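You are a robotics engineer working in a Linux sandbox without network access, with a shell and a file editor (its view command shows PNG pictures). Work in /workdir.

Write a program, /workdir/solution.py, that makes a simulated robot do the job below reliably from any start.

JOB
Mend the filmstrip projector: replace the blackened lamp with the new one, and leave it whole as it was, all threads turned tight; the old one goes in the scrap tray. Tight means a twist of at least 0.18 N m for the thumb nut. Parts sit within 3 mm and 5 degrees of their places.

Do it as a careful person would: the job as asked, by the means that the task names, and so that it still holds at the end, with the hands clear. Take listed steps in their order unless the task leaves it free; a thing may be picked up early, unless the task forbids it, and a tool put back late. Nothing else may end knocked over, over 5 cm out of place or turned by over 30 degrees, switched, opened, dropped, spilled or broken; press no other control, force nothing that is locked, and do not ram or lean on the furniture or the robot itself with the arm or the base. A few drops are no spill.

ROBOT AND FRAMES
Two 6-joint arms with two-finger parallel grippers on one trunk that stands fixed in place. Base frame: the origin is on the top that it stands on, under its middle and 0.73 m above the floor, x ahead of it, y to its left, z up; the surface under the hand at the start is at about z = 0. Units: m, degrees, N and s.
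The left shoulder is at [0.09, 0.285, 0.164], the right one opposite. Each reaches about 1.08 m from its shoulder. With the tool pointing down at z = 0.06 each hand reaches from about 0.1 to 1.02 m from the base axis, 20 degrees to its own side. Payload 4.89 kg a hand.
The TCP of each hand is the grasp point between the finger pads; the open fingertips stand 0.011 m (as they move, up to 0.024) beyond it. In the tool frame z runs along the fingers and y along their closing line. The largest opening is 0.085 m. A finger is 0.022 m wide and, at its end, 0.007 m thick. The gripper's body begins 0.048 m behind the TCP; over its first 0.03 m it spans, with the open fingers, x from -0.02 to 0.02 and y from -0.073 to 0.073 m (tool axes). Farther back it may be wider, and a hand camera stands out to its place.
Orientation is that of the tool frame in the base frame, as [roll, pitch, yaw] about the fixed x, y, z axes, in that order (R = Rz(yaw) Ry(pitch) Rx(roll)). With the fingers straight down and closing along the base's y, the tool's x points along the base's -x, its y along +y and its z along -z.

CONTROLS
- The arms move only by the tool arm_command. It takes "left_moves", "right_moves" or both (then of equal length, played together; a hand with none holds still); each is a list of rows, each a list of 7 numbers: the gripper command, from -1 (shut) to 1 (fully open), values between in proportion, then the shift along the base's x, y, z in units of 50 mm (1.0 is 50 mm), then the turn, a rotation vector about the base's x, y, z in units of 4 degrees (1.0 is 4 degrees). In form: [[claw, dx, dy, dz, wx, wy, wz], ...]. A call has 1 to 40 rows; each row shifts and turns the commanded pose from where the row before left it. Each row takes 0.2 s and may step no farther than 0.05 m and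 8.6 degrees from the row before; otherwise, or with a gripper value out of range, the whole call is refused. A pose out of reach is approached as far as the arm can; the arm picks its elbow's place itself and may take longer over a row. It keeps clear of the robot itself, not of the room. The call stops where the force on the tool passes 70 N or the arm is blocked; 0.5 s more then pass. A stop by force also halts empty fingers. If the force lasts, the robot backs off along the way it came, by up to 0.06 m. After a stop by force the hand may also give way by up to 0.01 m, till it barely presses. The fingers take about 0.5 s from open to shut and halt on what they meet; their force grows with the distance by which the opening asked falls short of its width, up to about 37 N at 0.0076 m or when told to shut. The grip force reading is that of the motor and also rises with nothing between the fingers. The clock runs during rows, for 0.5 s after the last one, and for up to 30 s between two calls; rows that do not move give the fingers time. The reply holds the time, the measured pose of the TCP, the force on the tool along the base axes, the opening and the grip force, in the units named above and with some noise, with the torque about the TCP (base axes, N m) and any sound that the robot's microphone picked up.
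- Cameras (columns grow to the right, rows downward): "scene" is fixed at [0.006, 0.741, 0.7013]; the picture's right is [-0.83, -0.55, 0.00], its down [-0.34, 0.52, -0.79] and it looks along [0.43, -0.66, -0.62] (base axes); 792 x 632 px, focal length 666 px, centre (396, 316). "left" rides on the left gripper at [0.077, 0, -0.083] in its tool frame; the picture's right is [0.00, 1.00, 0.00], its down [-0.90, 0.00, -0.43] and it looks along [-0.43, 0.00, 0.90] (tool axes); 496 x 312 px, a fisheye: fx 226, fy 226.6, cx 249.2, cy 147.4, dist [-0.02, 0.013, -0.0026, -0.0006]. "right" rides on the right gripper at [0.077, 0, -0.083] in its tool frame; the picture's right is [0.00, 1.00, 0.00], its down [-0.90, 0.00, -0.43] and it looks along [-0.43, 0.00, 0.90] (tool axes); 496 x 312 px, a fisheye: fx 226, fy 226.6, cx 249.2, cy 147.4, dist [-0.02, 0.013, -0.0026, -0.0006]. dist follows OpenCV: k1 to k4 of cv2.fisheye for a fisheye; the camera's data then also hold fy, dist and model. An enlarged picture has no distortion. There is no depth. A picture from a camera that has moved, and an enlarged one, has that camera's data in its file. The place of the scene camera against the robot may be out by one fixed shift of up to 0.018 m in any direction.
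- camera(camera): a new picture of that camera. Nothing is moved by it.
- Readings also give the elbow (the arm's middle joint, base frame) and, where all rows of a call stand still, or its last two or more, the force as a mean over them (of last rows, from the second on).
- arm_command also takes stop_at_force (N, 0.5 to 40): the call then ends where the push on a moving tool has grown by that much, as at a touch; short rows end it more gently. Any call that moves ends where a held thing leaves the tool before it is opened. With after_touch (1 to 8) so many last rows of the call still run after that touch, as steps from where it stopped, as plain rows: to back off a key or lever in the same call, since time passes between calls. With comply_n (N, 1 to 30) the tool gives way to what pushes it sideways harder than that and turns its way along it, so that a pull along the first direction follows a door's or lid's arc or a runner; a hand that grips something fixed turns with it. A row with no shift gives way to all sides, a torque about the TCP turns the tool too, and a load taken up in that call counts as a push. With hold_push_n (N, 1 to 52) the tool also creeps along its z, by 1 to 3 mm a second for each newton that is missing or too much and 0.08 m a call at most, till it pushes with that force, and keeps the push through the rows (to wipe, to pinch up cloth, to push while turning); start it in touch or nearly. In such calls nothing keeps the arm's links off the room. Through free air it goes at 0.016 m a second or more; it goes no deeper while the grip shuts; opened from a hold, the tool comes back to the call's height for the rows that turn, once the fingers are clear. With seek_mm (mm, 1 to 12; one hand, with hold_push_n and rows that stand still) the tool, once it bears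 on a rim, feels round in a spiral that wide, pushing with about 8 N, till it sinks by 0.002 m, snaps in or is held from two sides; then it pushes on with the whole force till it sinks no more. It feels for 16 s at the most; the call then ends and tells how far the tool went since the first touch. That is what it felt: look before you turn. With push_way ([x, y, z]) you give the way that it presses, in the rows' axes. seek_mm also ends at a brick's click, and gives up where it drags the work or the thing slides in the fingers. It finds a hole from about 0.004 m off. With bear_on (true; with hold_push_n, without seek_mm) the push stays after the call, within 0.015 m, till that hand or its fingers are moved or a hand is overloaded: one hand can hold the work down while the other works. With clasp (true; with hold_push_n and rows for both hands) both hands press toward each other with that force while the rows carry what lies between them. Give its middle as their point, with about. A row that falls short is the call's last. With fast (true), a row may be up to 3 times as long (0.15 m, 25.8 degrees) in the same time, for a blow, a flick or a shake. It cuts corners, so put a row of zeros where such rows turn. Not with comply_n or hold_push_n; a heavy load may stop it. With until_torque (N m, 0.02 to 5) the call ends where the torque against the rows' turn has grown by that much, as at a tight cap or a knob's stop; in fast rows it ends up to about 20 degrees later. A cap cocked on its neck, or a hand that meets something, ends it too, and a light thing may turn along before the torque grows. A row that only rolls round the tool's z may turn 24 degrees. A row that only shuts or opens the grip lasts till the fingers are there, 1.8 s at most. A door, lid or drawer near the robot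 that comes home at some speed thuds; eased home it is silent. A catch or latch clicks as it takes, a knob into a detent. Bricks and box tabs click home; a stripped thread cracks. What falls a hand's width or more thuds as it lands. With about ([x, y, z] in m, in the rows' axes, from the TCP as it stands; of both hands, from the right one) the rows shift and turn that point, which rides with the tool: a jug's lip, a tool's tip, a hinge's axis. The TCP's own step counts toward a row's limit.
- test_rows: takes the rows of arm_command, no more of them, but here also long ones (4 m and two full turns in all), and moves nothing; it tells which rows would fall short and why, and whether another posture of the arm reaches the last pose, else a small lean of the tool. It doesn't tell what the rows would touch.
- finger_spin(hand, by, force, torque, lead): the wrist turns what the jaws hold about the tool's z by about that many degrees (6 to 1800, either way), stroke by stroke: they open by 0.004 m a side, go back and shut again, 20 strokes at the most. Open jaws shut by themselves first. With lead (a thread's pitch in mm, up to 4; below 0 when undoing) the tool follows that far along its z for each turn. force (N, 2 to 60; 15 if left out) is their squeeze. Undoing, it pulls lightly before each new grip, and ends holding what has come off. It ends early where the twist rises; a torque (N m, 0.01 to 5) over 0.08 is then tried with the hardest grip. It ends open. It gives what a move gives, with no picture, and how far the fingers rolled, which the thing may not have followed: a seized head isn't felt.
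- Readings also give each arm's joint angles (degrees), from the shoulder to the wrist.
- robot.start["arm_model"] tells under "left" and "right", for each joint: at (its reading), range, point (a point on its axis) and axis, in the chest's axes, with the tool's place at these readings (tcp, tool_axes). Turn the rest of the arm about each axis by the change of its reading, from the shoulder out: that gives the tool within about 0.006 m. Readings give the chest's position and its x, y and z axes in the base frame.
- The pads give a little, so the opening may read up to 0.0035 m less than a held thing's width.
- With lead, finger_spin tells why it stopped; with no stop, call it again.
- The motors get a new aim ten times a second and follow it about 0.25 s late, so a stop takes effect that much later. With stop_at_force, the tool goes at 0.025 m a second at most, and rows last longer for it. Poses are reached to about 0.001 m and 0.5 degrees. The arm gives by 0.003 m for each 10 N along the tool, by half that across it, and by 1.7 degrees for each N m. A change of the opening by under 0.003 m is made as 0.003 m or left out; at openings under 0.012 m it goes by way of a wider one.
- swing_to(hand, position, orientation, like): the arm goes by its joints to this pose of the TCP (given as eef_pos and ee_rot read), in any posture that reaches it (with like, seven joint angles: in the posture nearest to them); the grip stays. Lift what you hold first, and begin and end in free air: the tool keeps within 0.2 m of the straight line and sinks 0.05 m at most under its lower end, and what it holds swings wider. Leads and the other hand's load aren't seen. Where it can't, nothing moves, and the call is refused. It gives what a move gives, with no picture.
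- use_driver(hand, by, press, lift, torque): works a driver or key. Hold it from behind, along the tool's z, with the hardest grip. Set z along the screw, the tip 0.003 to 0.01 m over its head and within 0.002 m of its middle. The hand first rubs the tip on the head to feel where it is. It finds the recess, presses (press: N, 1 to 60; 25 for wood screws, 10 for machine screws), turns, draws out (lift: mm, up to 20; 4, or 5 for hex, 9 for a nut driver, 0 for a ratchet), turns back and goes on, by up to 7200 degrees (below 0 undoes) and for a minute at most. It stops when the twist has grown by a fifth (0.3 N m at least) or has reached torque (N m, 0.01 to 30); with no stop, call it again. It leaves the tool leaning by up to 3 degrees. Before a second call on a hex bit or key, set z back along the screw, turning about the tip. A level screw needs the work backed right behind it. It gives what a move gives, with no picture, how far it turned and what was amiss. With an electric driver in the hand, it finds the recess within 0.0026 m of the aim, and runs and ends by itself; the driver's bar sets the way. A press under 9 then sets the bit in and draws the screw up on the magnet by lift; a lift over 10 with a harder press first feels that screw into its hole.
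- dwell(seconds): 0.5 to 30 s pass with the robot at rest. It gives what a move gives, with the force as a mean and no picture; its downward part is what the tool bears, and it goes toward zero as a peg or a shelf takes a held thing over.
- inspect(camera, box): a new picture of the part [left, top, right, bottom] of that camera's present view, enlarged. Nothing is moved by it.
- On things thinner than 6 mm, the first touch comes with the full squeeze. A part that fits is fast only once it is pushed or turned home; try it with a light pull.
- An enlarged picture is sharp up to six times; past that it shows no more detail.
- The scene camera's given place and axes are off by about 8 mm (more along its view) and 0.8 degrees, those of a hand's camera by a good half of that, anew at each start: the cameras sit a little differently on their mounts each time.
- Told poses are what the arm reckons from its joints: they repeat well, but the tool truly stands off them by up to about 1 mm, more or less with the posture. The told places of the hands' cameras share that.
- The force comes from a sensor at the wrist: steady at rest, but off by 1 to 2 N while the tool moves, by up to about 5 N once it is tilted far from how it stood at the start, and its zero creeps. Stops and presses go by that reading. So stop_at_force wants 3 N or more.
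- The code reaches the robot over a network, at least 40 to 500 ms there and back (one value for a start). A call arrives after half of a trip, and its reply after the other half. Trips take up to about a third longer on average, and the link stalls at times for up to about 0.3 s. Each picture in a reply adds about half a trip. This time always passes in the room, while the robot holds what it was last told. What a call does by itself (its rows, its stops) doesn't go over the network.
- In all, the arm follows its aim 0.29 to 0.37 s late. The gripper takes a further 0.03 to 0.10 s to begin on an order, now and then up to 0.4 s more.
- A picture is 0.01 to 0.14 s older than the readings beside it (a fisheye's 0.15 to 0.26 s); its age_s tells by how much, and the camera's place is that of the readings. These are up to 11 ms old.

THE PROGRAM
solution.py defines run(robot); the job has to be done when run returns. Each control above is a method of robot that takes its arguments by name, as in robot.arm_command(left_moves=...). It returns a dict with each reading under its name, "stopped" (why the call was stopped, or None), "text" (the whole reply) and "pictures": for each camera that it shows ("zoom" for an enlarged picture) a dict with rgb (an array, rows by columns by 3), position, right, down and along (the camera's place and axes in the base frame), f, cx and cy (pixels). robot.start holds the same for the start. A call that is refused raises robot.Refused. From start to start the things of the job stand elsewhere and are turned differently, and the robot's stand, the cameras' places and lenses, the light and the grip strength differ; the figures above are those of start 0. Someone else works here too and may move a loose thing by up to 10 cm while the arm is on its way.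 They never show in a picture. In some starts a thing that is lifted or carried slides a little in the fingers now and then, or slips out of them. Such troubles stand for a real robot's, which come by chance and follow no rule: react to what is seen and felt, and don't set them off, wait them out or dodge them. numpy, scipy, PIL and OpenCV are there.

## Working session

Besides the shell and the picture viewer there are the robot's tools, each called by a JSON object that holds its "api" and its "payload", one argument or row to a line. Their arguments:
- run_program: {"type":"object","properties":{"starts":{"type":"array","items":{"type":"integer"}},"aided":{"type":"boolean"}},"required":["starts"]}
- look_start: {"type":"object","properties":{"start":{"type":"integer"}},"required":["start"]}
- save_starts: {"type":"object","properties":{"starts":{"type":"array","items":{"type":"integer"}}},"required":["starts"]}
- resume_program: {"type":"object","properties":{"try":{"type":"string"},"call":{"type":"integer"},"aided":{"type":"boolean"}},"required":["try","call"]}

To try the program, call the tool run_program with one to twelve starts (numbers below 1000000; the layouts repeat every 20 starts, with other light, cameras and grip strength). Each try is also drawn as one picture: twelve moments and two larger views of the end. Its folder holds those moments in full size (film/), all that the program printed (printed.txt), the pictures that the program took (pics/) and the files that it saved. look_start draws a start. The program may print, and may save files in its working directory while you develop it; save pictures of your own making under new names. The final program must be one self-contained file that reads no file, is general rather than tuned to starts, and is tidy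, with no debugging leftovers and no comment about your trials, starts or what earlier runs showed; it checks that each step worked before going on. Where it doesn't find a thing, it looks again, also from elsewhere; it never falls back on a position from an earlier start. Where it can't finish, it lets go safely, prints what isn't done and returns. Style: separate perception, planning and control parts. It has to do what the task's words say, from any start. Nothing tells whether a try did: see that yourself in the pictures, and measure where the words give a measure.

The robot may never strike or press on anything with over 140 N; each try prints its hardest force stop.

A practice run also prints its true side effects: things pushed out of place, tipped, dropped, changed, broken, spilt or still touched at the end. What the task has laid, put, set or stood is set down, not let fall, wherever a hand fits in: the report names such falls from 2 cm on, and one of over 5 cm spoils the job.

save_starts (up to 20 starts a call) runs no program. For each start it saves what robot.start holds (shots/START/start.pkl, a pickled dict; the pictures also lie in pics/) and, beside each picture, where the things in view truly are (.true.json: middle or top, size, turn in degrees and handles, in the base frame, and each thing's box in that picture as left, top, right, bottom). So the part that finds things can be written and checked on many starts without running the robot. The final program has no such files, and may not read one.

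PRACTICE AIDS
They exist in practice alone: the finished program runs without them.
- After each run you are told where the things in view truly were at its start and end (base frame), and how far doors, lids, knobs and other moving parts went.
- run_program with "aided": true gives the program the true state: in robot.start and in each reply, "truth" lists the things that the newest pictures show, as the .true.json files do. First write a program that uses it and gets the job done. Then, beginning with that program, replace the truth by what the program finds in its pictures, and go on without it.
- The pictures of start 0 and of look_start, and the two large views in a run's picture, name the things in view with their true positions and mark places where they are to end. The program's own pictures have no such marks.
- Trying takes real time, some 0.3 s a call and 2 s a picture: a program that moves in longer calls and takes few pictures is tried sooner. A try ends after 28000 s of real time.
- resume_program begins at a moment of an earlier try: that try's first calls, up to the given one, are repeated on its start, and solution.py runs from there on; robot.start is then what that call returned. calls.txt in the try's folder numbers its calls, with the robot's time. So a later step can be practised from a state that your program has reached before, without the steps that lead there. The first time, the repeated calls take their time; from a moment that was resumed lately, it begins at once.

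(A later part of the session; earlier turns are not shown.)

```bash
cd /workdir && cat src/d_planning.py src/e_control.py
```

```text
# ==================================================================================================
# Planning
# ==================================================================================================

def straight(start, end, step=0.03, other_way=False):
    """Poses from one to another along a line; `other_way` takes the long way round the tool's z."""
    lean = swing(start[:3, 2], end[:3, 2])
    roll = heading((inv(turned(start, turn(*lean))) @ end)[:3, 0])
    if other_way:
        roll -= np.copysign(360, roll)
    way = place(end) - place(start)
    count = int(np.ceil(max(norm(way) / step, np.hypot(norm(lean), roll) / 8, 1)))
    return [shift(*way * share) @ turned(start, turn(*lean * share)) @ turn(z=roll * share)
            for share in np.arange(1, count + 1) / count]


def pointing_down(point, yaw=0.0, pitch=0.0):
    return shift(*point) @ turn(z=yaw) @ DOWN @ turn(y=pitch)


def at_height(pose, height):
    return shift(z=height - pose[2, 3]) @ pose


def backed_off(tool, distance=0.055):
    return tool @ shift(z=-distance)


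class Chain:
    """The arm's joints, to keep a path within their ranges and the wrist clear of things."""

    def __init__(self, start, side):
        model, chest = start["arm_model"][side], np.array(start["chest position"])
        self.used = [index for index, axis in enumerate(model["axis"]) if norm(axis) > 0.5]
        self.points = np.array(model["point"])[self.used] + chest
        self.axes = unit(np.array(model["axis"])[self.used])
        self.rest = np.array(model["at"])[self.used]
        self.limits = np.array(model["range"])[self.used] + (4, -4)
        self.tool = shift(*(model["tcp"] + chest))
        self.tool[:3, :3] = Rotation.from_matrix(np.array(model["tool_axes"]).T).as_matrix()

    def forward(self, angles):
        motion, points, axes = np.eye(4), [], []
        for point, axis, angle in zip(self.points, self.axes, angles - self.rest):
            points.append(carry(motion, point))
            axes.append(motion[:3, :3] @ axis)
            motion = motion @ shift(*point) @ turn(*axis * angle) @ shift(*-point)
        return motion @ self.tool, np.array(points), np.array(axes)

    def wrists(self, path, joints):
        """The wrist's joint centres along a path, or None where a joint would leave its range."""
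        angles, centres = np.array(joints)[self.used], []
        for goal in path:
            for _ in range(12):
                tool, points, axes = self.forward(angles)
                error = np.r_[place(goal) - place(tool), np.radians(rotation_between(tool, goal))]
                if np.abs(error).max() < 1e-3:
                    break
                slopes = np.c_[np.cross(axes, place(tool) - points), axes].T
                change = np.linalg.solve(slopes.T @ slopes + 1e-6 * np.eye(6), slopes.T @ error)
                angles = angles + np.degrees(np.clip(change, -0.5, 0.5))
            if np.abs(error).max() > 1e-3 or np.any((angles < self.limits[:, 0]) | (angles > self.limits[:, 1])):
                return None
            centres += [points[3] - 0.02 * axes[3], points[4], points[5]]
        return np.array(centres)


@dataclass
class Grip:
    """How a part is to be taken: the pinch, the part's pose, and its pose in the tool frame."""
    pinch: Pinch
    part: np.ndarray
    in_hand: np.ndarray

    @property
    def tool(self):
        return self.part @ inv(self.in_hand)


def grip_on(kind, pose, pinch, closing, lean):
    """The grip that closes along a level direction, the tool leaning about it."""
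    if not kind.period:
        across = np.cross(pose[:3, 2], (0, 0, 1)) if pinch.way else closing
        pose = pose @ turn(z=heading(pose[:3, :3].T @ across) - 90)
    if pinch.way:
        closing = pose[:3, :3] @ pinch.way * np.sign(pose[:3, :3] @ pinch.way @ closing)
    tool = pointing_down(carry(pose, (0, 0, pinch.height)), heading(closing) - 90)
    tool = turned(tool, turn(*swing(tool[:3, 1], closing))) @ turn(y=lean)
    sine, cosine = np.sin(np.radians(lean)), np.cos(np.radians(lean))
    depth = min(pinch.depth, tool[2, 3] - carry(pose, kind.shape.points)[:, 2].min() - 0.001)
    beyond = (depth - (PAD - 0.005 * abs(sine)) * abs(sine)) / cosine
    tool = tool @ shift(0.005 * sine, 0, beyond - fingertip(pinch.width))
    return Grip(pinch, pose, inv(tool) @ pose)


def grips(kind, pose):
    """Every grip on a part as it lies, the plainest first."""
    for pinch in kind.pinches:
        if pinch.way:
            lines = [pose[:3, :3] @ pinch.way]
        elif abs(pose[2, 2]) < 0.9:
            lines = [unit(np.cross(pose[:3, 2], (0, 0, 1)))]
        else:
            lines = [turn(z=yaw)[:3, 1] for yaw in range(0, 180, 30)]
        closings = sorted((line * side for line in lines for side in (1, -1) if abs(line[2]) < 0.5),
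                          key=lambda closing: -closing[1])
        for lean, closing in itertools.product((0, 20, -20, 50, 58, -32), closings):
            grip = grip_on(kind, pose, pinch, closing, lean)
            if hand(grip.tool, pinch.width + 0.004).gap(Body(kind.shape, pose)) > 0.001:
                yield grip


def rests_within_reach(kind, in_hand, opening):
    """The turns in which a part so held can be set down with the hand above the table, the most upright first."""
    for rest in sorted({(side * x, side * y) for x, y in kind.rests + kind.topples for side in (1, -1)}, key=norm):
        tool = kind.resting(rest) @ inv(in_hand)
        if tool[2, 2] < -0.45 and lowest(tool, opening) > 0.0003:
            yield rest


def lowest(tool, opening):
    return min(hand(tool, opening).points[:, 2].min(), Body(CAMERA, tool).points[:, 2].min() - 0.004)


def thinned(spots, apart):
    kept = []
    for spot in spots:
        if all(norm(spot - other) > apart for other in kept):
            kept.append(spot)
            yield spot


class Planner:
    """Chooses grips, places and paths that are within reach and clear of the things."""

    MARGIN = 0.018
    WRIST = 0.065

    def __init__(self, arm, scene):
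        self.arm, self.scene = arm, scene
        self.chain = Chain(arm.robot.start, arm.side)

    def clearance(self, tool, opening, without=(), loaded=False):
        movers = [hand(tool, opening), Body(CAMERA, tool)] + ([self.scene.load(tool)] if loaded else [])
        gaps = [mover.gap(body) for mover in movers for body in self.scene.bodies(*without).values()]
        return min(*gaps, *(self.scene.table.distance(mover.points).min() for mover in movers))

    def passable(self, tool, opening):
        loaded = self.scene.held is not None
        height = min(lowest(tool, opening), self.scene.load(tool).points[:, 2].min() if loaded else 1)
        return height > 0.3 or height > self.MARGIN and self.clearance(tool, opening, (), loaded) > self.MARGIN

    def reachable(self, path):
        wrists = self.chain.wrists(path, self.arm.joints)
        if wrists is None:
            return False
        gaps = [wrists[:, 2], *(body.distance(wrists) for body in self.scene.bodies().values())]
        return np.min(gaps) > self.WRIST and self.arm.reaches(path)

    def route(self, goal, opening, then=None):
        """A path up, across and down to the goal, or None. From there `then` can be reached and left again."""
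        start, last = self.arm.pose, []
        if then is not None:
            away = backed_off(then, 0.07)
            last = straight(goal, then) + straight(then, away) + straight(away, shift(z=0.15) @ away, 0.05)
        for other_way in (False, True):
            if self.chain.wrists(straight(start, goal, 0.1, other_way)[::-3][::-1] + last, self.arm.joints) is None:
                continue
            for height in np.arange(max(start[2, 3], goal[2, 3]), 0.5, 0.02):
                up, over = at_height(start, height), at_height(goal, height)
                across = straight(up, over, other_way=other_way)
                if all(self.passable(tool, opening) for tool in [up, *across]):
                    path = straight(start, up) + across + straight(over, goal)
                    if self.reachable(path + last):
                        return path
                    break
        return None

    def first_route(self, goals):
        for goal in goals:
            path = self.passable(goal, self.arm.opening) and self.route(goal, self.arm.opening)
            if path:
                return path
        raise Failure("no way leads there")

    def lookouts(self, point, unlike=()):
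        """Poses from which the hand's camera sees a point from near by, but not as the given views do."""
        for height, aside, yaw in itertools.product((0.11, 0.16, 0.22), (0, 0.07, -0.07), (0, 90, -90, 180)):
            tool = pointing_down(point + (0, 0, height), yaw) @ shift(y=aside)
            if all(norm((carry(tool, CAMERA.middle) - view.eye)[:2]) > 0.055 for view in unlike):
                yield tool

    def room(self, name, grip):
        """How far the open hand stays from other things on its way to a grip."""
        without = ("projector", *self.scene.mounted) if name in self.scene.mounted else (name,)
        return min(self.clearance(backed_off(grip.tool, back), grip.pinch.opening, without) for back in (0, 0.025, 0.055))

    def grip(self, name):
        """A grip on a part and the path to its approach: one that lets it be stood up, if any does."""
        ranked = []
        for order, grip in enumerate(self.options(name)):
            rest = next(rests_within_reach(KINDS[name], grip.in_hand, grip.pinch.width), None)
            room = self.room(name, grip) if rest and lowest(grip.tool, grip.pinch.width) > 0 else 0
            if room > 0.001:
                ranked.append((norm(rest), room < 0.004, order, grip))
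        for *_, grip in sorted(ranked)[:16]:
            path = self.route(backed_off(grip.tool), grip.pinch.opening, then=grip.tool)
            if path:
                return grip, path
        raise Failure(f"no grip on the {name} is free and within reach")

    def leads_on(self, name, pose):
        """Whether a part laid down so could be taken again in a way that brings it nearer to standing."""
        kind = KINDS[name]
        for grip in grips(kind, pose):
            rest = next(rests_within_reach(kind, grip.in_hand, grip.pinch.width), None)
            if rest and norm(rest) < tilt(pose) - 45 and self.room(name, grip) > 0.015:
                over = at_height(grip.tool, 0.3)
                for other_way in (False, True):
                    path = straight(self.arm.pose, over, 0.1, other_way) + straight(over, grip.tool, 0.1)
                    if self.reachable(path):
                        return True
        return False

    def options(self, name):
        """The grips on a part; on the projector they come from above, across the line of the posts."""
        kind, pose, across = KINDS[name], self.scene.poses[name], self.scene.poses["projector"][:3, 1]
        if name not in self.scene.mounted:
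            return list(grips(kind, pose))
        return [grip_on(kind, pose, kind.pinches[0], closing, 0)
                for closing in sorted((across, -across), key=lambda closing: -closing[1])]

    def renewed(self, name, grip):
        """The same grip for a part whose pose has been measured again."""
        return min((option for option in self.options(name) if option.pinch is grip.pinch),
                   key=lambda option: norm(rotation_between(option.tool, grip.tool)))

    def spots(self, name):
        """Bare places on the table for the held part, the nearest first."""
        shape = KINDS[name].shape
        size = shape.radius if tilt(self.scene.load(self.arm.pose).pose) > 45 else norm(shape.points[:, :2], axis=1).max()
        spots = MAP[::4, ::4][self.scene.table.room[::4, ::4] > size + 0.012]
        for other, body in self.scene.bodies(*self.scene.mounted).items():
            apart = 0.05 if KINDS[other].pinches else 0.022
            spots = spots[body.distance(spots + (0, 0, 0.01)) > size + apart]
        shoulder = self.chain.points[0]
        spots = spots[np.abs(norm((spots - shoulder)[:, :2], axis=1) - 0.48) < 0.19]
        spots = spots[np.argsort(norm((spots - place(self.arm.pose))[:, :2], axis=1))]
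        return list(itertools.islice(thinned(spots, 0.04), 30))

    def placings(self, name, pinch, rest, spots, leans):
        """Poses of the tool that bring the held part to a rest at the spots, with room round the hand."""
        level = KINDS[name].resting(rest) @ inv(self.scene.in_hand)
        level = turn(z=heading(self.arm.pose[:3, 1]) - heading(level[:3, 1])) @ level
        for lean, spot, yaw in itertools.product(leans, spots, (0, -45, 45, -90, 90, -135, 135, 180)):
            tool = shift(*spot) @ turn(y=-lean) @ turn(z=yaw) @ level
            if min(self.clearance(pose, pinch.opening) for pose in (tool, backed_off(tool))) > 0.012:
                yield tool

    def set_down(self, name, pinch, spots, leans=(0,)):
        """A pose for the held part at one of the spots, and the hand's path to over it."""
        in_hand = self.scene.in_hand
        for rest in rests_within_reach(KINDS[name], in_hand, pinch.width):
            for tool in itertools.islice(self.placings(name, pinch, rest, spots, leans), 120):
                if norm(rest) == 0 or tuple(np.abs(rest)) in KINDS[name].topples or self.leads_on(name, tool @ in_hand):
                    path = self.route(shift(z=0.025) @ tool, pinch.width, then=tool)
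                    if path:
                        return tool @ in_hand, path
        raise Failure(f"there is no free place for the {name}")
# ==================================================================================================
# Control
# ==================================================================================================

class Dropped(Failure):
    """The held part has left the fingers."""


class Arm:
    """One arm of the robot. Every move checks that it got there and still holds what it held."""

    ROW_SHIFT, ROW_TURN, ROWS = 0.05, 4.0, 40
    GIVE = 0.0003

    def __init__(self, robot, side):
        self.robot, self.side = robot, side
        self.readings = dict(robot.start)
        self.claw = 1.0
        self.held_width = None
        self.sounds = ""

    def reading(self, name):
        return self.readings[f"{self.side}_{name}"]

    @property
    def pose(self):
        pose = shift(*self.reading("eef_pos"))
        pose[:3, :3] = Rotation.from_euler("xyz", self.reading("ee_rot"), degrees=True).as_matrix()
        return pose

    @property
    def joints(self):
        return self.reading("joint angles")

    @property
    def opening(self):
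        return self.reading("grip_width")

    @property
    def force(self):
        return np.array(self.reading("contact_force"))

    def call(self, control, **arguments):
        try:
            reply = getattr(self.robot, control)(**arguments)
        except self.robot.Refused as refusal:
            raise Failure(f"{control} was refused: {refusal}") from None
        self.readings.update(reply)
        self.sounds += " ".join(text for text in reply["text"].splitlines() if text.startswith("heard"))
        return reply

    def rows(self, path):
        return [[self.claw, *map(float, (place(end) - place(start)) / self.ROW_SHIFT),
                 *map(float, rotation_between(start, end) / self.ROW_TURN)]
                for start, end in zip([self.pose, *path], path)]

    def still(self, count):
        return [[self.claw, 0, 0, 0, 0, 0, 0]] * count

    def command(self, rows, **options):
        """Play rows. Returns why they were stopped, or None."""
        for first in range(0, len(rows), self.ROWS):
            reply = self.call("arm_command", **{f"{self.side}_moves": rows[first:first + self.ROWS]}, **options)
            if self.held_width is not None and self.opening < 0.5 * self.held_width:
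                self.held_width = None
                raise Dropped("the part slipped out of the fingers")
            if "out of reach" in reply["text"]:
                raise Failure("the arm fell short of its goal")
            if reply["stopped"]:
                return reply["stopped"]
        return None

    def reaches(self, path):
        poses = path[::-(len(path) // self.ROWS + 1)][::-1]
        return "every row is in reach" in self.call("test_rows", **{f"{self.side}_moves": self.rows(poses)})["text"]

    def follow(self, path):
        """Go along a path through free air and come to rest."""
        stopped = self.command(self.rows(path) + self.still(2))
        if stopped or norm(place(self.pose) - place(path[-1])) > 0.006:
            raise Failure(f"the hand did not get to its goal: {stopped}")

    def move(self, goal, step=0.02):
        self.follow(straight(self.pose, goal, step))

    def feel(self, goal, force=5.0):
        """Go slowly toward a goal. Tells whether a touch stopped the hand."""
        return self.command(self.rows(straight(self.pose, goal, 0.004)), stop_at_force=force) is not None

    def ease(self, rise):
        """Raise the hand's aim a little, whether or not the hand can follow."""
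        self.command(self.rows([shift(z=rise) @ self.pose]) + self.still(2))

    def press(self, force, **options):
        """Push straight down, then take the push off."""
        self.command(self.still(10), hold_push_n=force, push_way=[0, 0, -1], **options)
        if self.force[2] > 4:
            self.ease(self.GIVE * self.force[2])

    def open(self, width):
        self.claw, self.held_width = float(np.clip(2 * width / FULL_OPENING - 1, -1, 1)), None
        self.command(self.still(2))

    def close(self, width):
        """Shut the fingers. Tells whether they hold something about that wide."""
        self.claw = -1.0
        self.command(self.still(2))
        if abs(self.opening - width) < 0.0035:
            self.held_width = width
        return self.held_width is not None

    def spin(self, angle, **options):
        """Turn a nut stroke by stroke. Returns why the fingers stopped."""
        self.held_width = None
        reply = self.call("finger_spin", hand=self.side, by=angle, force=30, lead=np.copysign(1.0, angle), **options)
        self.claw = -1.0 if self.reading("finger_force") > 10 else 2 * self.opening / FULL_OPENING - 1
        return reply["stopped"] or ""
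```

```bash
cd /workdir && cat src/f_job.py
```

```text
# ==================================================================================================
# The job
# ==================================================================================================

WORK_MIDDLE, WORK_RADIUS = np.array([0.36, 0.0, 0.0]), 0.45
VANTAGES = [pointing_down((0.37, y, 0.36), pitch=20) for y in (0.0, -0.18, 0.22)]
HIGH = 0.42


class Lost(Failure):
    """Things are not where they were."""

    def __init__(self, *names):
        super().__init__(f"the {' and the '.join(names)} could not be seen in place")
        self.names = names


class Job:
    """The steps of the job. Each starts from the scene as it is, so it can be tried again."""

    TRIES = 5

    def __init__(self, robot):
        self.robot = robot
        self.arm = Arm(robot, "left")
        self.scene = Scene()
        self.eye = Eye(self.arm, self.scene)
        self.planner = Planner(self.arm, self.scene)
        self.pinch = None
        self.lost = set()  # things that have to be looked for
        self.rough = set()  # things that were only seen from afar
        self.fitted = set()  # parts that were put on and felt to go home

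    def steps(self):
        steps = [("make room", self.make_room), ("find the projector", self.find_projector),
                 ("calibrate the camera", self.calibrate), ("find the other things", self.survey),
                 ("stand the new lamp up", self.stand_lamp)]
        steps += [(f"take the {name} off", partial(self.remove, name)) for name in (*NUTS, *COVERS[::-1])]
        steps += [("put the old lamp in the scrap tray", self.scrap)]
        steps += [(f"fit the {name}", partial(self.install, name)) for name in ("new lamp", *COVERS)]
        steps += [(f"screw the {name} tight", partial(self.fasten, name)) for name in NUTS]
        return steps + [("check the work", self.check)]

    def attempt(self, label, step):
        for tried in range(self.TRIES):
            try:
                if tried:
                    self.recover()
                step()
                return True
            except Failure as failure:
                print(f"Trying to {label}: {failure}.")
                self.note(failure)
        return False

    def note(self, failure):
        if isinstance(failure, Dropped):
            self.lost.add(self.scene.held)
            self.scene.mounted.discard(self.scene.held)
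            self.scene.let_go(self.arm.pose)
        elif isinstance(failure, Lost):
            self.lost.update(failure.names)

    def give_up(self):
        """Set down what is held, and take the hand away."""
        for step in (self.get_clear, lambda: self.scene.held and self.park(self.scene.held), self.get_clear, self.withdraw):
            try:
                step()
            except Failure as failure:
                print(f"While stopping: {failure}.")
                self.note(failure)

    # ---- Moving about ----------------------------------------------------------------------------

    def go(self, goals):
        """Go to the first of some poses that can be reached."""
        self.arm.follow(self.planner.first_route(goals))

    def travel(self, path):
        """Follow a path, and make sure before its descent that the things stand where they stood."""
        top = max(index for index, tool in enumerate(path) if tool[2, 3] > max(p[2, 3] for p in path) - 1e-4)
        self.arm.follow(path[:top + 1])
        missing = self.eye.missing()
        if missing:
            raise Lost(*missing)
        if path[top + 1:]:
            self.arm.follow(path[top + 1:])

    def make_room(self):
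        other = Arm(self.robot, "right")
        other.move(at_height(other.pose, HIGH), 0.04)
        other.move(pointing_down((0.50, -0.43, HIGH + 0.03)), 0.04)
        self.arm.move(at_height(self.arm.pose, HIGH), 0.04)

    def withdraw(self):
        self.go(VANTAGES)

    def get_clear(self):
        """Take the hand out from among the things."""
        if self.scene.held:
            for _ in range(5):
                if not self.planner.passable(self.arm.pose, self.arm.opening):
                    self.arm.move(shift(z=0.03) @ self.arm.pose, 0.008)
        else:
            self.arm.open(np.clip(self.arm.opening + 0.012, 0.03, FULL_OPENING))
            if not self.planner.passable(self.arm.pose, self.arm.opening):
                self.arm.move(backed_off(self.arm.pose), 0.01)

    def recover(self):
        self.get_clear()
        self.withdraw()
        self.lost.update(self.eye.missing(self.lost))
        for name in [name for name in KINDS if name in self.lost]:
            self.search(name)
            self.lost.remove(name)

    # ---- Looking ---------------------------------------------------------------------------------

    def still_seated(self, name):
        """Whether a part that was last on or over its seat is there."""
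        self.scene.mounted.discard(name)
        seat = self.scene.seat(name)
        if name in self.scene.poses and norm((place(self.scene.poses[name]) - place(seat))[:2]) < 0.04:
            views = []
            for _ in range(2):
                self.go(self.planner.lookouts(carry(seat, KINDS[name].shape.middle), views))
                self.locate("projector")
                views.append(self.eye.view(carry(self.scene.seat(name), KINDS[name].shape.middle),
                                           KINDS[name].shape.radius + 0.03))
                if self.eye.finds_seated(name, views[-1]):
                    return True
        self.fitted.discard(name)
        return False

    def search(self, name):
        """Find a thing anew: on its seat, near where it was or anywhere, from one vantage after another."""
        if name in SEATS and self.still_seated(name):
            return
        areas, vantages = [(WORK_MIDDLE, WORK_RADIUS)], [[vantage] for vantage in VANTAGES]
        if name in self.scene.poses:
            middle = self.scene.body(name).middle
            areas.insert(0, (middle, 0.14))
            vantages.insert(0, [pointing_down((*middle[:2], 0.3), yaw, 15) for yaw in (0, 180)] + VANTAGES)
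        for goals in vantages:
            self.go(goals)
            wide = self.eye.view()
            if any(self.eye.find(name, wide, centre, radius) for centre, radius in areas):
                self.rough.add(name)
                return
        raise Failure(f"the {name} was not found")

    def examine(self, name):
        """Measure a part that may lie in any way, and what it may lie on, from two sides."""
        views = []
        for _ in range(2):
            middle = self.scene.body(name).middle
            self.go(self.planner.lookouts(middle, views))
            for support in ("projector", "tray", "holder"):
                if self.scene.body(support).distance(middle) < 0.06:
                    self.eye.measure(support, self.eye.close_view(support))
            views.append(self.eye.close_view(name, 0.03))
            if not self.eye.make_out(name, views):
                raise Lost(name)
        self.rough.remove(name)

    def find_projector(self):
        self.scene.mounted = {"old lamp", *COVERS, *NUTS}
        self.search("projector")
        self.search("leaflet")

    def calibrate(self):
        """Find how the camera sits on its mount by looking at the hood from all round."""
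        self.eye.correction = np.eye(4)
        views, poses = [], []
        for height, yaw, pitch in ((0.30, 0, 15), (0.22, 0, 0), (0.22, -110, 0), (0.22, 110, 0)):
            projector = self.scene.poses["projector"]
            self.go([pointing_down(carry(projector, (0, 0, height)), yaw, pitch)])
            view = self.eye.close_view("hood").without("hood", "clamp bar", "chimney", "old lamp", "projector")
            pose = slide(view, self.scene.body("hood"), 0.016, np.eye(4))
            pose, support = fit_edges([view], Body(HOOD.shape, pose), (8, 8, 8, 1, 1, 4), np.eye(4))
            if support < HOOD.support:
                raise Lost("projector")
            views.append(view)
            poses.append(pose)
        correction, hood, miss = solve_mount(views, poses)
        if miss > 3.0:
            raise Lost("projector")
        self.eye.correction = correction
        self.scene.poses.update({name: hood @ inv(SEATS["hood"].pose) @ SEATS[name].pose for name in self.scene.mounted})
        self.scene.poses["projector"] = hood @ inv(SEATS["hood"].pose)

    def survey(self):
        for name in ("tray", "holder", "new lamp"):
            self.search(name)
        for vantage in (VANTAGES[2], *VANTAGES[:2]):
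            self.go([vantage])
            self.scene.table.update(self.eye.view())

    def locate(self, name):
        """Measure a thing that should be in view; one that lies on its side may have rolled."""
        radius = 0.022 if tilt(self.scene.poses[name]) > 45 else 0.010
        if not self.eye.measure(name, self.eye.close_view(name), radius):
            raise Lost("projector", name) if name in self.scene.mounted else Lost(name)

    # ---- Taking and setting down -----------------------------------------------------------------

    def reach_for(self, name):
        """Put the open fingers round a part."""
        if name in self.rough:
            self.examine(name)
        grip, path = self.planner.grip(name)
        self.arm.open(grip.pinch.opening)
        self.travel(path)
        if name in self.scene.mounted:
            self.locate("projector")
        self.locate(name)
        grip = self.planner.renewed(name, grip)
        self.arm.move(backed_off(grip.tool, 0.035))
        if self.arm.feel(grip.tool, 6) and norm(place(self.arm.pose) - place(grip.tool)) > 0.004:
            raise Lost(name)
        return grip

    def hold(self, name, grip):
        """Shut the fingers, which centres the part between them."""
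        if not self.arm.close(grip.pinch.width):
            raise Lost(name)
        short = place(inv(self.arm.pose) @ grip.tool) * (1, 0, 1)
        self.scene.held, self.scene.in_hand, self.pinch = name, shift(*short) @ grip.in_hand, grip.pinch
        self.fitted.discard(name)

    def unplug(self):
        """Pull the held lamp out of its socket little by little, but don't lift the projector by it."""
        start, rest = self.arm.pose[2, 3], self.arm.force[2]
        for _ in range(20):
            self.arm.ease(0.002)
            risen, pull = self.arm.pose[2, 3] - start, rest - self.arm.force[2]
            if risen > 0.003 and pull < 3:
                return
            if risen > 0.015:
                break
        self.arm.ease(-risen - self.arm.GIVE * pull)
        self.release()
        raise Failure("the lamp does not come out of its socket")

    def lift(self, name):
        rise = 0.03
        if name in self.scene.mounted:
            if "lamp" in name.split():
                self.unplug()
            rise = POST_TOP + 0.008 - self.scene.load(self.arm.pose).pose[2, 3]
            self.scene.mounted.remove(name)
        self.arm.move(shift(z=rise) @ self.arm.pose, 0.008)

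    def take(self, name):
        if self.scene.held != name:
            self.hold(name, self.reach_for(name))
            self.lift(name)
        self.scene.mounted.discard(name)
        if not self.eye.measure_load():
            self.park(name)
            raise Lost(name)

    def release(self):
        self.arm.open(self.pinch.opening)
        self.scene.let_go(self.arm.pose)
        self.arm.move(backed_off(self.arm.pose), 0.01)

    def put_down(self, name, spots, leans=(0,), on=None):
        """Stand the held part at one of the spots, or lay it there if it can't be stood up."""
        goal, path = self.planner.set_down(name, self.pinch, spots, leans)
        self.travel(path)
        if on:
            before = self.scene.poses[on]
            self.locate(on)
            goal = self.scene.poses[on] @ inv(before) @ goal
        slack = 0.005 if self.eye.measure_load() else 0.022
        tool = goal @ inv(self.scene.in_hand)
        self.arm.move(shift(z=slack + 0.005) @ tool)
        touched = self.arm.feel(shift(z=-slack - 0.003) @ tool, 4)
        if not touched or self.arm.pose[2, 3] > tool[2, 3] + slack:
            raise Failure(f"the {name} did not come to rest where it should")
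        self.release()
        self.scene.poses[name][2, 3] = goal[2, 3]
        if not (tilt(goal) < 10 and self.eye.measure(name, self.eye.close_view(name))):
            self.search(name)

    def park(self, name):
        self.put_down(name, self.planner.spots(name))

    def stand_lamp(self):
        for _ in range(4):
            if self.scene.held is None and tilt(self.scene.poses["new lamp"]) < 10:
                return
            self.take("new lamp")
            self.park("new lamp")
        raise Failure("the new lamp still lies on its side")

    # ---- Taking the projector apart --------------------------------------------------------------

    def unscrew(self, name):
        grip = self.reach_for(name)
        for _ in range(8):
            if "come off" in self.arm.spin(-1800):
                self.hold(name, Grip(grip.pinch, self.arm.pose @ grip.in_hand, grip.in_hand))
                self.lift(name)
                return
            self.centre_on(name, grip)
        raise Failure(f"the {name} does not come off")

    def centre_on(self, name, grip):
        """Set the open fingers square round a nut again."""
        self.scene.poses[name][2, 3] = (self.arm.pose @ grip.in_hand)[2, 3]
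        self.locate(name)
        over = np.r_[place(self.scene.poses[name])[:2], self.arm.pose[2, 3]]
        self.arm.move(pointing_down(over, heading(self.arm.pose[:3, 1]) - 90))

    def in_the_way(self, name):
        x, y, _ = carry(inv(self.scene.poses["projector"]), self.scene.body(name).middle)
        return self.scene.held == name or abs(x) < 0.07 and -0.16 < y < 0.05

    def remove(self, name):
        if name in self.scene.mounted and name in NUTS and self.scene.held != name:
            self.unscrew(name)
        if self.in_the_way(name):
            self.take(name)
            self.park(name)

    def in_tray(self, name):
        middle = carry(inv(self.scene.poses["tray"]), self.scene.body(name).middle)
        return self.scene.held != name and np.all(np.abs(middle) < (0.045, 0.035, 0.04))

    def scrap(self):
        if not self.in_tray("old lamp"):
            self.take("old lamp")
            spots = [(0, 0), (0.015, 0), (-0.015, 0), (0, 0.012), (0, -0.012)]
            self.put_down("old lamp", carry(self.scene.poses["tray"], [(*spot, TRAY_FLOOR) for spot in spots]),
                          leans=(0, 4, 8), on="tray")

    # ---- Putting it together ---------------------------------------------------------------------

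    def take_upright(self, name):
        """Take a part so that it hangs straight under the hand, standing it up first if need be."""
        for _ in range(5):
            self.take(name)
            if self.pinch is KINDS[name].pinches[0] and tilt(DOWN @ self.scene.in_hand) < (3 if name in NUTS else 6):
                return
            self.park(name)
        raise Failure(f"the {name} does not hang straight")

    def over_seat(self, name, height):
        """The tool's pose at which the held part is that high over its seat."""
        seat, in_hand = self.scene.seat(name), self.scene.in_hand
        twins = [seat @ turn(z=yaw) @ inv(in_hand) for yaw in ((0,) if name == "hood" else (0, 180))]
        return shift(z=height) @ max(twins, key=lambda tool: tool[1, 1])

    def height_over_seat(self, name):
        return self.arm.pose[2, 3] - self.over_seat(name, 0)[2, 3]

    def offer(self, name):
        """Line the held part up with its seat and lower it until it bears."""
        clear = POST_TOP + 0.02 - SEATS[name].pose[2, 3]
        aside = self.scene.poses["projector"][:3, 1] * (0.09 if name == "hood" else 0.035)
        self.travel(self.planner.first_route([shift(*aside) @ self.over_seat(name, clear)]))
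        self.locate("projector")
        self.eye.measure_load()
        self.arm.move(self.over_seat(name, clear))
        self.arm.move(self.over_seat(name, clear - 0.008), 0.008)
        self.locate("projector")
        self.eye.measure_load()
        if self.arm.feel(self.over_seat(name, SEATS[name].entry + 0.006)):
            raise Failure(f"the {name} met something over its seat")
        self.arm.move(self.over_seat(name, SEATS[name].entry + 0.003))
        self.arm.feel(self.over_seat(name, -0.004))

    def push_home(self, name):
        for force in (22, 34, 48):
            self.arm.press(force)
            if "snap" in self.arm.sounds:
                return
        raise Failure(f"the {name} did not snap in")

    def verify(self, name):
        """Make sure that a part that was let go of sits on its seat."""
        self.fitted.add(name)
        self.scene.poses[name] = self.scene.seat(name)
        self.locate(name)

    def install(self, name):
        if name in self.fitted:
            return
        self.take_upright(name)
        self.arm.sounds = ""
        self.offer(name)
        if self.height_over_seat(name) > 0.005:
            self.arm.press(8, seek_mm=3)
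            self.arm.move(turned(self.arm.pose, turn(*rotation_between(self.arm.pose, self.over_seat(name, 0)))))
            self.arm.feel(shift(z=-0.004 - self.height_over_seat(name)) @ self.arm.pose)
        if self.height_over_seat(name) > 0.005:
            raise Failure(f"the {name} does not go down on its seat")
        if name == "new lamp":
            self.push_home(name)
        self.scene.mounted.add(name)
        self.release()
        self.verify(name)

    def start_nut(self, name):
        """Bring a nut onto its thread. Returns the grip on it."""
        if name in self.scene.mounted and self.scene.held != name:
            return self.reach_for(name)
        self.take_upright(name)
        self.offer(name)
        if self.height_over_seat(name) > 0.011:
            self.arm.press(8, seek_mm=3)
        if self.height_over_seat(name) > 0.011:
            raise Failure(f"the {name} does not go onto its post")
        self.scene.let_go(self.arm.pose)
        self.scene.mounted.add(name)
        return Grip(self.pinch, self.scene.poses[name], self.scene.in_hand)

    def fasten(self, name):
        if name in self.fitted:
            return
        grip = self.start_nut(name)
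        for _ in range(6):
            if "rose to the torque" in self.arm.spin(1800, torque=0.27):
                self.arm.move(backed_off(self.arm.pose), 0.01)
                return self.verify(name)
            self.centre_on(name, grip)
        raise Failure(f"the {name} does not get tight")

    def check(self):
        """Look the work over, and leave the hand high over it."""
        self.scrap()
        for name in NUTS:
            self.fasten(name)
        for names in (("tray", "old lamp"), ("projector", "hood", *NUTS)):
            self.go(self.planner.lookouts(self.scene.body(names[1]).middle))
            for name in names:
                self.locate(name)
        self.withdraw()
        if not self.in_tray("old lamp"):
            raise Failure("the old lamp is not in the tray")


def run(robot):
    job = Job(robot)
    steps = job.steps()
    for index, (label, step) in enumerate(steps):
        if not job.attempt(label, step):
            job.give_up()
            print("Not done:", "; ".join(label for label, _ in steps[index:]))
            return
    print("The lamp is replaced and the projector is whole again.")
```

```bash
cd /workdir; cat dev/dbg.py dev/build.py dev/lg.sh dev/ed.py dev/pl.py; ls runs | tail -20
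```

```text
# ---------------- debug hooks (development only) ----------------
import pickle, time, traceback, base64, zlib
np.set_printoptions(precision=4, suppress=True, linewidth=200)
_LOG = open('log.txt', 'w'); _N = [0]; _TRUTH = {}; _J = []
def log(*a):
    print(*a, file=_LOG, flush=True)
def _b(T, sh=None):
    p = place(T) if sh is None else carry(T, sh.middle)
    return '(%.1f %.1f %.1f) yaw %.1f tilt %.1f' % (*(p * 1000), heading(T[:3, 0] if tilt(T) < 45 else T[:3, 2]), tilt(T))
_TN = {'projector': 'filmstrip projector', 'leaflet': 'projector leaflet', 'tray': 'scrap tray', 'holder': 'lamp holder', 'hood': 'lamp hood',
       'clamp bar': 'bar', 'chimney': 'chimney', 'first nut': 'thumb nut', 'second nut': 'thumb nut', 'old lamp': 'blackened lamp', 'new lamp': 'new lamp'}
def _err(name, T):
    m = carry(T, KINDS[name].shape.middle)
    if name == 'projector': m = carry(T, (0, -0.055, 0.075))
    c = [t for t in _TRUTH.get('t', []) if 'centre' in t and _TN[name] in t['name']]
    if not c: return ''
    t = min(c, key=lambda t: norm(np.array(t['centre']) - m))
    return 'ERR %s true yaw %s tilt %s' % (np.round((m - t['centre']) * 1000, 1), t.get('yaw'), t.get('tilt'))
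_call = Arm.call
def _dcall(self, control, **k):
    _N[0] += 1
    try: r = _call(self, control, **k)
    except Failure as e:
        log(_N[0], control, 'REFUSED', e); raise
    if 'truth' in r and control in ('camera', 'inspect'): _TRUTH['t'] = r['truth']
    if control in ('camera', 'inspect'): return r
    extra = [l[:220] for l in r['text'].split('\n') if not l.startswith(('left_', 'right_', 'chest', 'time:', 'left joints allow', 'right joints allow', 'truth'))]
    if control == 'test_rows':
        if 'every row is in reach' not in r['text']: log(_N[0], 'test', *extra)
        return r
    o = {a: b for a, b in k.items() if 'moves' not in a and a != 'hand'}
    h = self.side
    log(_N[0], control[:3], r.get('time'), h[0], r[h + '_eef_pos'], r[h + '_ee_rot'], 'F', r[h + '_contact_force'], 'w', r[h + '_grip_width'], o or '', *extra)
    return r
Arm.call = _dcall
def _state(sc):
    return dict(poses={k: v.copy() for k, v in sc.poses.items()}, mounted=set(sc.mounted), held=sc.held, in_hand=sc.in_hand)
_view = Eye.view
_VIEWS = open('views.pkl', 'wb')
def _dview(self, *a):
    v = _view(self, *a); v.n = _N[0]
    pickle.dump(dict(n=v.n, lens={k: x for k, x in v.lens.items() if k != 'rgb'}, corr=self.correction, tc=v.table_colour, opening=self.arm.opening,
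                     tool=v.bodies['hand'].pose, truth=_TRUTH.get('t'), **_state(self.scene)), _VIEWS); _VIEWS.flush()
    return v
Eye.view = _dview
_FITS = []
_fit = fit_edges
def fit_edges(views, body, *a, **k):
    r = _fit(views, body, *a, **k); _FITS.append((views[-1], Body(body.shape, r[0]), r[1])); return r
def _overlay(tag, fit):
    v, b, s = fit
    im = v.lens['rgb'][:, :, ::-1].copy()
    P, _ = v.outline(b)
    for u in v.project(carry(b.pose, P)): cv2.circle(im, tuple(int(round(a * 16)) for a in u), 12, (0, 255, 0), -1, cv2.LINE_AA, 4)
    cv2.imwrite('o%03d_%s.jpg' % (v.n, tag.replace(' ', '')), im)
_measure = Eye.measure
def _dmeasure(self, name, view, *a, **k):
    _FITS.clear(); before = self.scene.poses[name].copy(); t = time.process_time()
    r = _measure(self, name, view, *a, **k); f = max(_FITS, key=lambda f: f[2])
    log('   measure', view.n, name, r, 'sup %.2f' % f[2], _b(f[1].pose), 'moved', np.round((place(f[1].pose) - place(before)) * 1000, 1), _err(name, f[1].pose), '%.1fs' % (time.process_time() - t))
    _overlay(name, f); return r
Eye.measure = _dmeasure
_ml = Eye.measure_load
def _dml(self):
    _FITS.clear(); before = self.scene.in_hand.copy(); t = time.process_time()
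    r = _ml(self); f = max(_FITS, key=lambda f: f[2]); ih = inv(f[0].bodies['hand'].pose) @ f[1].pose; sh = KINDS[self.scene.held].shape
    log('   load', f[0].n, self.scene.held, r, 'sup %.2f' % f[2], 'moved', np.round((carry(ih, sh.middle) - carry(before, sh.middle)) * 1000, 1), np.round(rotation_between(before, ih), 1), _err(self.scene.held, f[1].pose), '%.1fs' % (time.process_time() - t))
    _overlay('load', f); return r
Eye.measure_load = _dml
_find = Eye.find
def _dfind(self, name, *a, **k):
    _FITS.clear(); t = time.process_time(); r = _find(self, name, *a, **k)
    log('   find', name, r, [(f[0].n, round(tilt(f[1].pose)), round(f[2], 2)) for f in _FITS], (_b(self.scene.poses[name]), _err(name, self.scene.poses[name])) if r else '', '%.1fs' % (time.process_time() - t))
    if _FITS: _overlay('find' + name, max(_FITS, key=lambda f: f[2]))
    return r
Eye.find = _dfind
def _logged(fn):
    f = getattr(Eye, fn)
    def g(self, name, *a, **k):
        _FITS.clear(); t = time.process_time(); r = f(self, name, *a, **k)
        log('  ', fn, _N[0], name, r, [(round(tilt(x[1].pose)), round(x[2], 2)) for x in _FITS], (_b(self.scene.poses[name]), _err(name, self.scene.poses[name])) if r else '', '%.1fs' % (time.process_time() - t))
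        if _FITS: _overlay(fn + name, max(_FITS, key=lambda x: x[2]))
        return r
    setattr(Eye, fn, g)
_logged('make_out'); _logged('finds_seated')
_sm = solve_mount
def solve_mount(views, poses):
    r = _sm(views, poses); log('   mount', np.round(place(r[0]) * 1000, 1), np.round(rotation_between(np.eye(4), r[0]), 2), _b(r[1]), 'rms %.2f' % r[2], [round(f[2], 2) for f in _FITS[-4:]]); return r
def _timed(cls, name):
    f = getattr(cls, name)
    def g(self, *a, **k):
        t = time.process_time()
        try: return f(self, *a, **k)
        finally:
            if time.process_time() - t > 1.5: log('   slow', name, '%.1fs' % (time.process_time() - t))
    setattr(cls, name, g)
for _c, _n in ((Planner, 'grip'), (Planner, 'set_down'), (Planner, 'first_route'), (Eye, 'missing')): _timed(_c, _n)
_note = Job.note
def _dnote(self, failure):
    log('!! FAIL', type(failure).__name__, failure, [f.name for f in traceback.extract_tb(failure.__traceback__)][1:]); _note(self, failure)
Job.note = _dnote
_attempt = Job.attempt
def _dattempt(self, label, step):
    labels = [l for l, _ in self.steps()]; i = labels.index(label)
    if RESUME:
        if i < RESUME['i']: return True
        if i == RESUME['i']:
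            vars(self.scene).update(RESUME['scene']); vars(self.scene.table).update(RESUME['table']); vars(self.eye).update(RESUME['eye'])
            self.arm.claw = RESUME['claw']; _N[0] = RESUME['n']; vars(self).update(RESUME.get('job', {}))
    if STOP is not None and i > STOP: return True
    log('==', i, label, 'after call', _N[0], 'cpu %.0f' % time.process_time())
    pickle.dump(dict(i=i, n=_N[0], scene=_state(self.scene), table=vars(self.scene.table), claw=self.arm.claw, job=dict(lost=self.lost, rough=self.rough, fitted=self.fitted),
                     eye={k: v for k, v in vars(self.eye).items() if k in ('correction', 'table_colour', 'mount')},
                     start={k: v for k, v in self.robot.start.items() if k in ('arm_model', 'chest position')}, lens={k: v for k, v in self.eye.lens.items() if k != 'rgb'}), open('state%02d.pkl' % i, 'wb'))
    return _attempt(self, label, step)
Job.attempt = _dattempt
_run = run
def run(robot):
    if RESUME:
        robot.start.update(RESUME['start']); robot.start['pictures'] = {'left': dict(RESUME['lens'], rgb=np.zeros((312, 496, 3), np.uint8))}
    try: _run(robot)
    except Exception:
        log(traceback.format_exc()); raise
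"""build.py [final|dbg] [stop=N] [resume=RUN:STEP] [extra=file]"""
import sys,glob,base64,zlib
a=dict(x.split('=') for x in sys.argv[2:])
s='\n\n'.join(open(f).read().strip('\n')+'\n' for f in sorted(glob.glob('/workdir/src/*.py')))
if sys.argv[1]=='dbg':
    s+=open('/workdir/dev/dbg.py').read()+'STOP = %s\n'%a.get('stop')
    if 'resume' in a:
        import pickle
        r,i=a['resume'].split(':'); b=open(f'/workdir/runs/{r}/state{int(i):02d}.pkl','rb').read()
        s+='RESUME = pickle.loads(zlib.decompress(base64.b64decode(%r)))\n'%base64.b64encode(zlib.compress(b))
        print('resume try',r,'call',pickle.loads(b)['n'])
    else: s+='RESUME = None\n'
    if 'extra' in a: s+=open(a['extra']).read()
open('/workdir/solution.py','w').write(s)
compile(s,'solution.py','exec')
#!/bin/bash
# lg.sh RUN [from] [to] : log without plain moves (A=1 keeps them)
f=$(ls -d /workdir/runs/$1*|head -1)/log.txt
sed -e 's/head pan, tilt: \[[^]]*\] *//' $f | { if [ -n "$A" ]; then cat; else grep -v '^[0-9]* arm.*w 0.0[0-9]* *$'; fi; } | sed -e 's/stopped in row [0-9]* (left hand): the force on the tool changed by as much as was asked.*/TOUCH/' -e 's/true yaw //' -e 's/the commanded pose.*//' -e 's/test left hand would fall short: row [0-9, ]*(row [0-9]*: \([^;]*\);.*/test \1/' -e "s/{'stop_at_force': \([0-9.]*\)}/f\1/" -e 's/, /,/g' | cut -c1-${W:-200} | sed -n "${2:-1},${3:-\$}p"
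def sub(f,a,b):
    import glob
    f=glob.glob(f'/workdir/src/{f}_*.py')[0] if len(f)==1 else f
    s=open(f).read(); assert s.count(a)==1,(f,a,s.count(a)); open(f,'w').write(s.replace(a,b))
def between(f,a,b,new):
    import glob
    f=glob.glob(f'/workdir/src/{f}_*.py')[0] if len(f)==1 else f
    s=open(f).read(); assert s.count(a)==1,(f,a,s.count(a)); i=s.index(a); j=s.index(b,i+1) if b else len(s)
    open(f,'w').write(s[:i]+new+s[j:])
import sys,pickle,glob,time,os,numpy as np,cv2
np.set_printoptions(precision=4,suppress=True,linewidth=200)
exec(compile('\n\n'.join(open(f).read() for f in sorted(glob.glob('/workdir/src/*.py'))),'src','exec'))
I4=np.eye(4)
_cache={}
def records(run):
    d=sorted(glob.glob(f'/workdir/runs/{run}*'))[0]
    if d not in _cache:
        out={}; f=open(d+'/views.pkl','rb')
        while True:
            try: r=pickle.load(f); r['dir']=d; out[r['n']]=r
            except EOFError: break
        fs=sorted((f for f in glob.glob(d+'/pics/*.png') if '/000_' not in f),key=lambda f:int(os.path.basename(f).split('_')[0]))
        for r,f in zip(out.values(),fs[len(fs)-len(out):]): r['file']=f
        _cache[d]=out
    return _cache[d]
def scene_of(r):
    s=Scene(); s.poses=dict(r['poses']); s.mounted=set(r['mounted']); s.held=r['held']; s.in_hand=r['in_hand']; return s
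def load(run,n):
    r=records(run)[n]; pic=dict(r['lens']); pic['rgb']=cv2.imread(r['file'])[:,:,::-1]
    s=scene_of(r); b={'hand':hand(r['tool'],r['opening']),**s.bodies()}
    if s.held: b[s.held]=s.load(r['tool'])
    v=View(pic,r['corr'],r['tc'],b); v.r=r; v.scene=s; v.n=n
    return v
def eye_of(v):
    e=Eye.__new__(Eye); e.scene=v.scene; e.view=lambda *a: v; return e
def draw(v,bodies,scale=2,im=None,col=(0,255,0)):
    if im is None: im=cv2.resize(v.lens['rgb'][:,:,::-1],None,fx=scale,fy=scale,interpolation=cv2.INTER_CUBIC)
    for b in bodies:
        P,n=v.outline(b); dots(v,carry(b.pose,P),im,scale,col)
    return im
def dots(v,P,im,scale,col=(0,255,0)):
    for u in v.project(P): cv2.circle(im,tuple(int(round(((a+0.5)*scale-0.5)*16)) for a in u),14,col,-1,cv2.LINE_AA,4)
def crop(v,im,scale,P,half):
    u=(v.project(P)*scale).astype(int); h=int(half/v.pixel_size(P)*scale)
    return cv2.resize(cv2.getRectSubPix(im,(2*h,2*h),tuple(map(float,u))),(300,300))
def tile(ims,cols,out='/workdir/pics/a.png',W=None):
    if W: ims=[cv2.resize(i,(W,int(W*i.shape[0]/i.shape[1])),interpolation=cv2.INTER_AREA) for i in ims]
    H=max(i.shape[0] for i in ims); Wd=max(i.shape[1] for i in ims)
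    ims=[cv2.copyMakeBorder(i,0,H-i.shape[0],0,Wd-i.shape[1],cv2.BORDER_CONSTANT) for i in ims]
    while len(ims)%cols: ims.append(np.zeros_like(ims[0]))
    cv2.imwrite(out,np.vstack([np.hstack(ims[i:i+cols]) for i in range(0,len(ims),cols)]))
def brief(T,sh=None):
    p=place(T) if sh is None else carry(T,sh.middle)
    return '(%.1f %.1f %.1f) yaw %.1f tilt %.1f'%(*(p*1000),heading(T[:3,0] if tilt(T)<45 else T[:3,2]),tilt(T))
016_start2
017_start2
018_start2
019_start2
020_start0
020_start1
020_start3
020_start4
021_start0
021_start1
021_start10
021_start11
021_start12
021_start13
021_start4
021_start5
021_start6
021_start7
021_start8
021_start9
```

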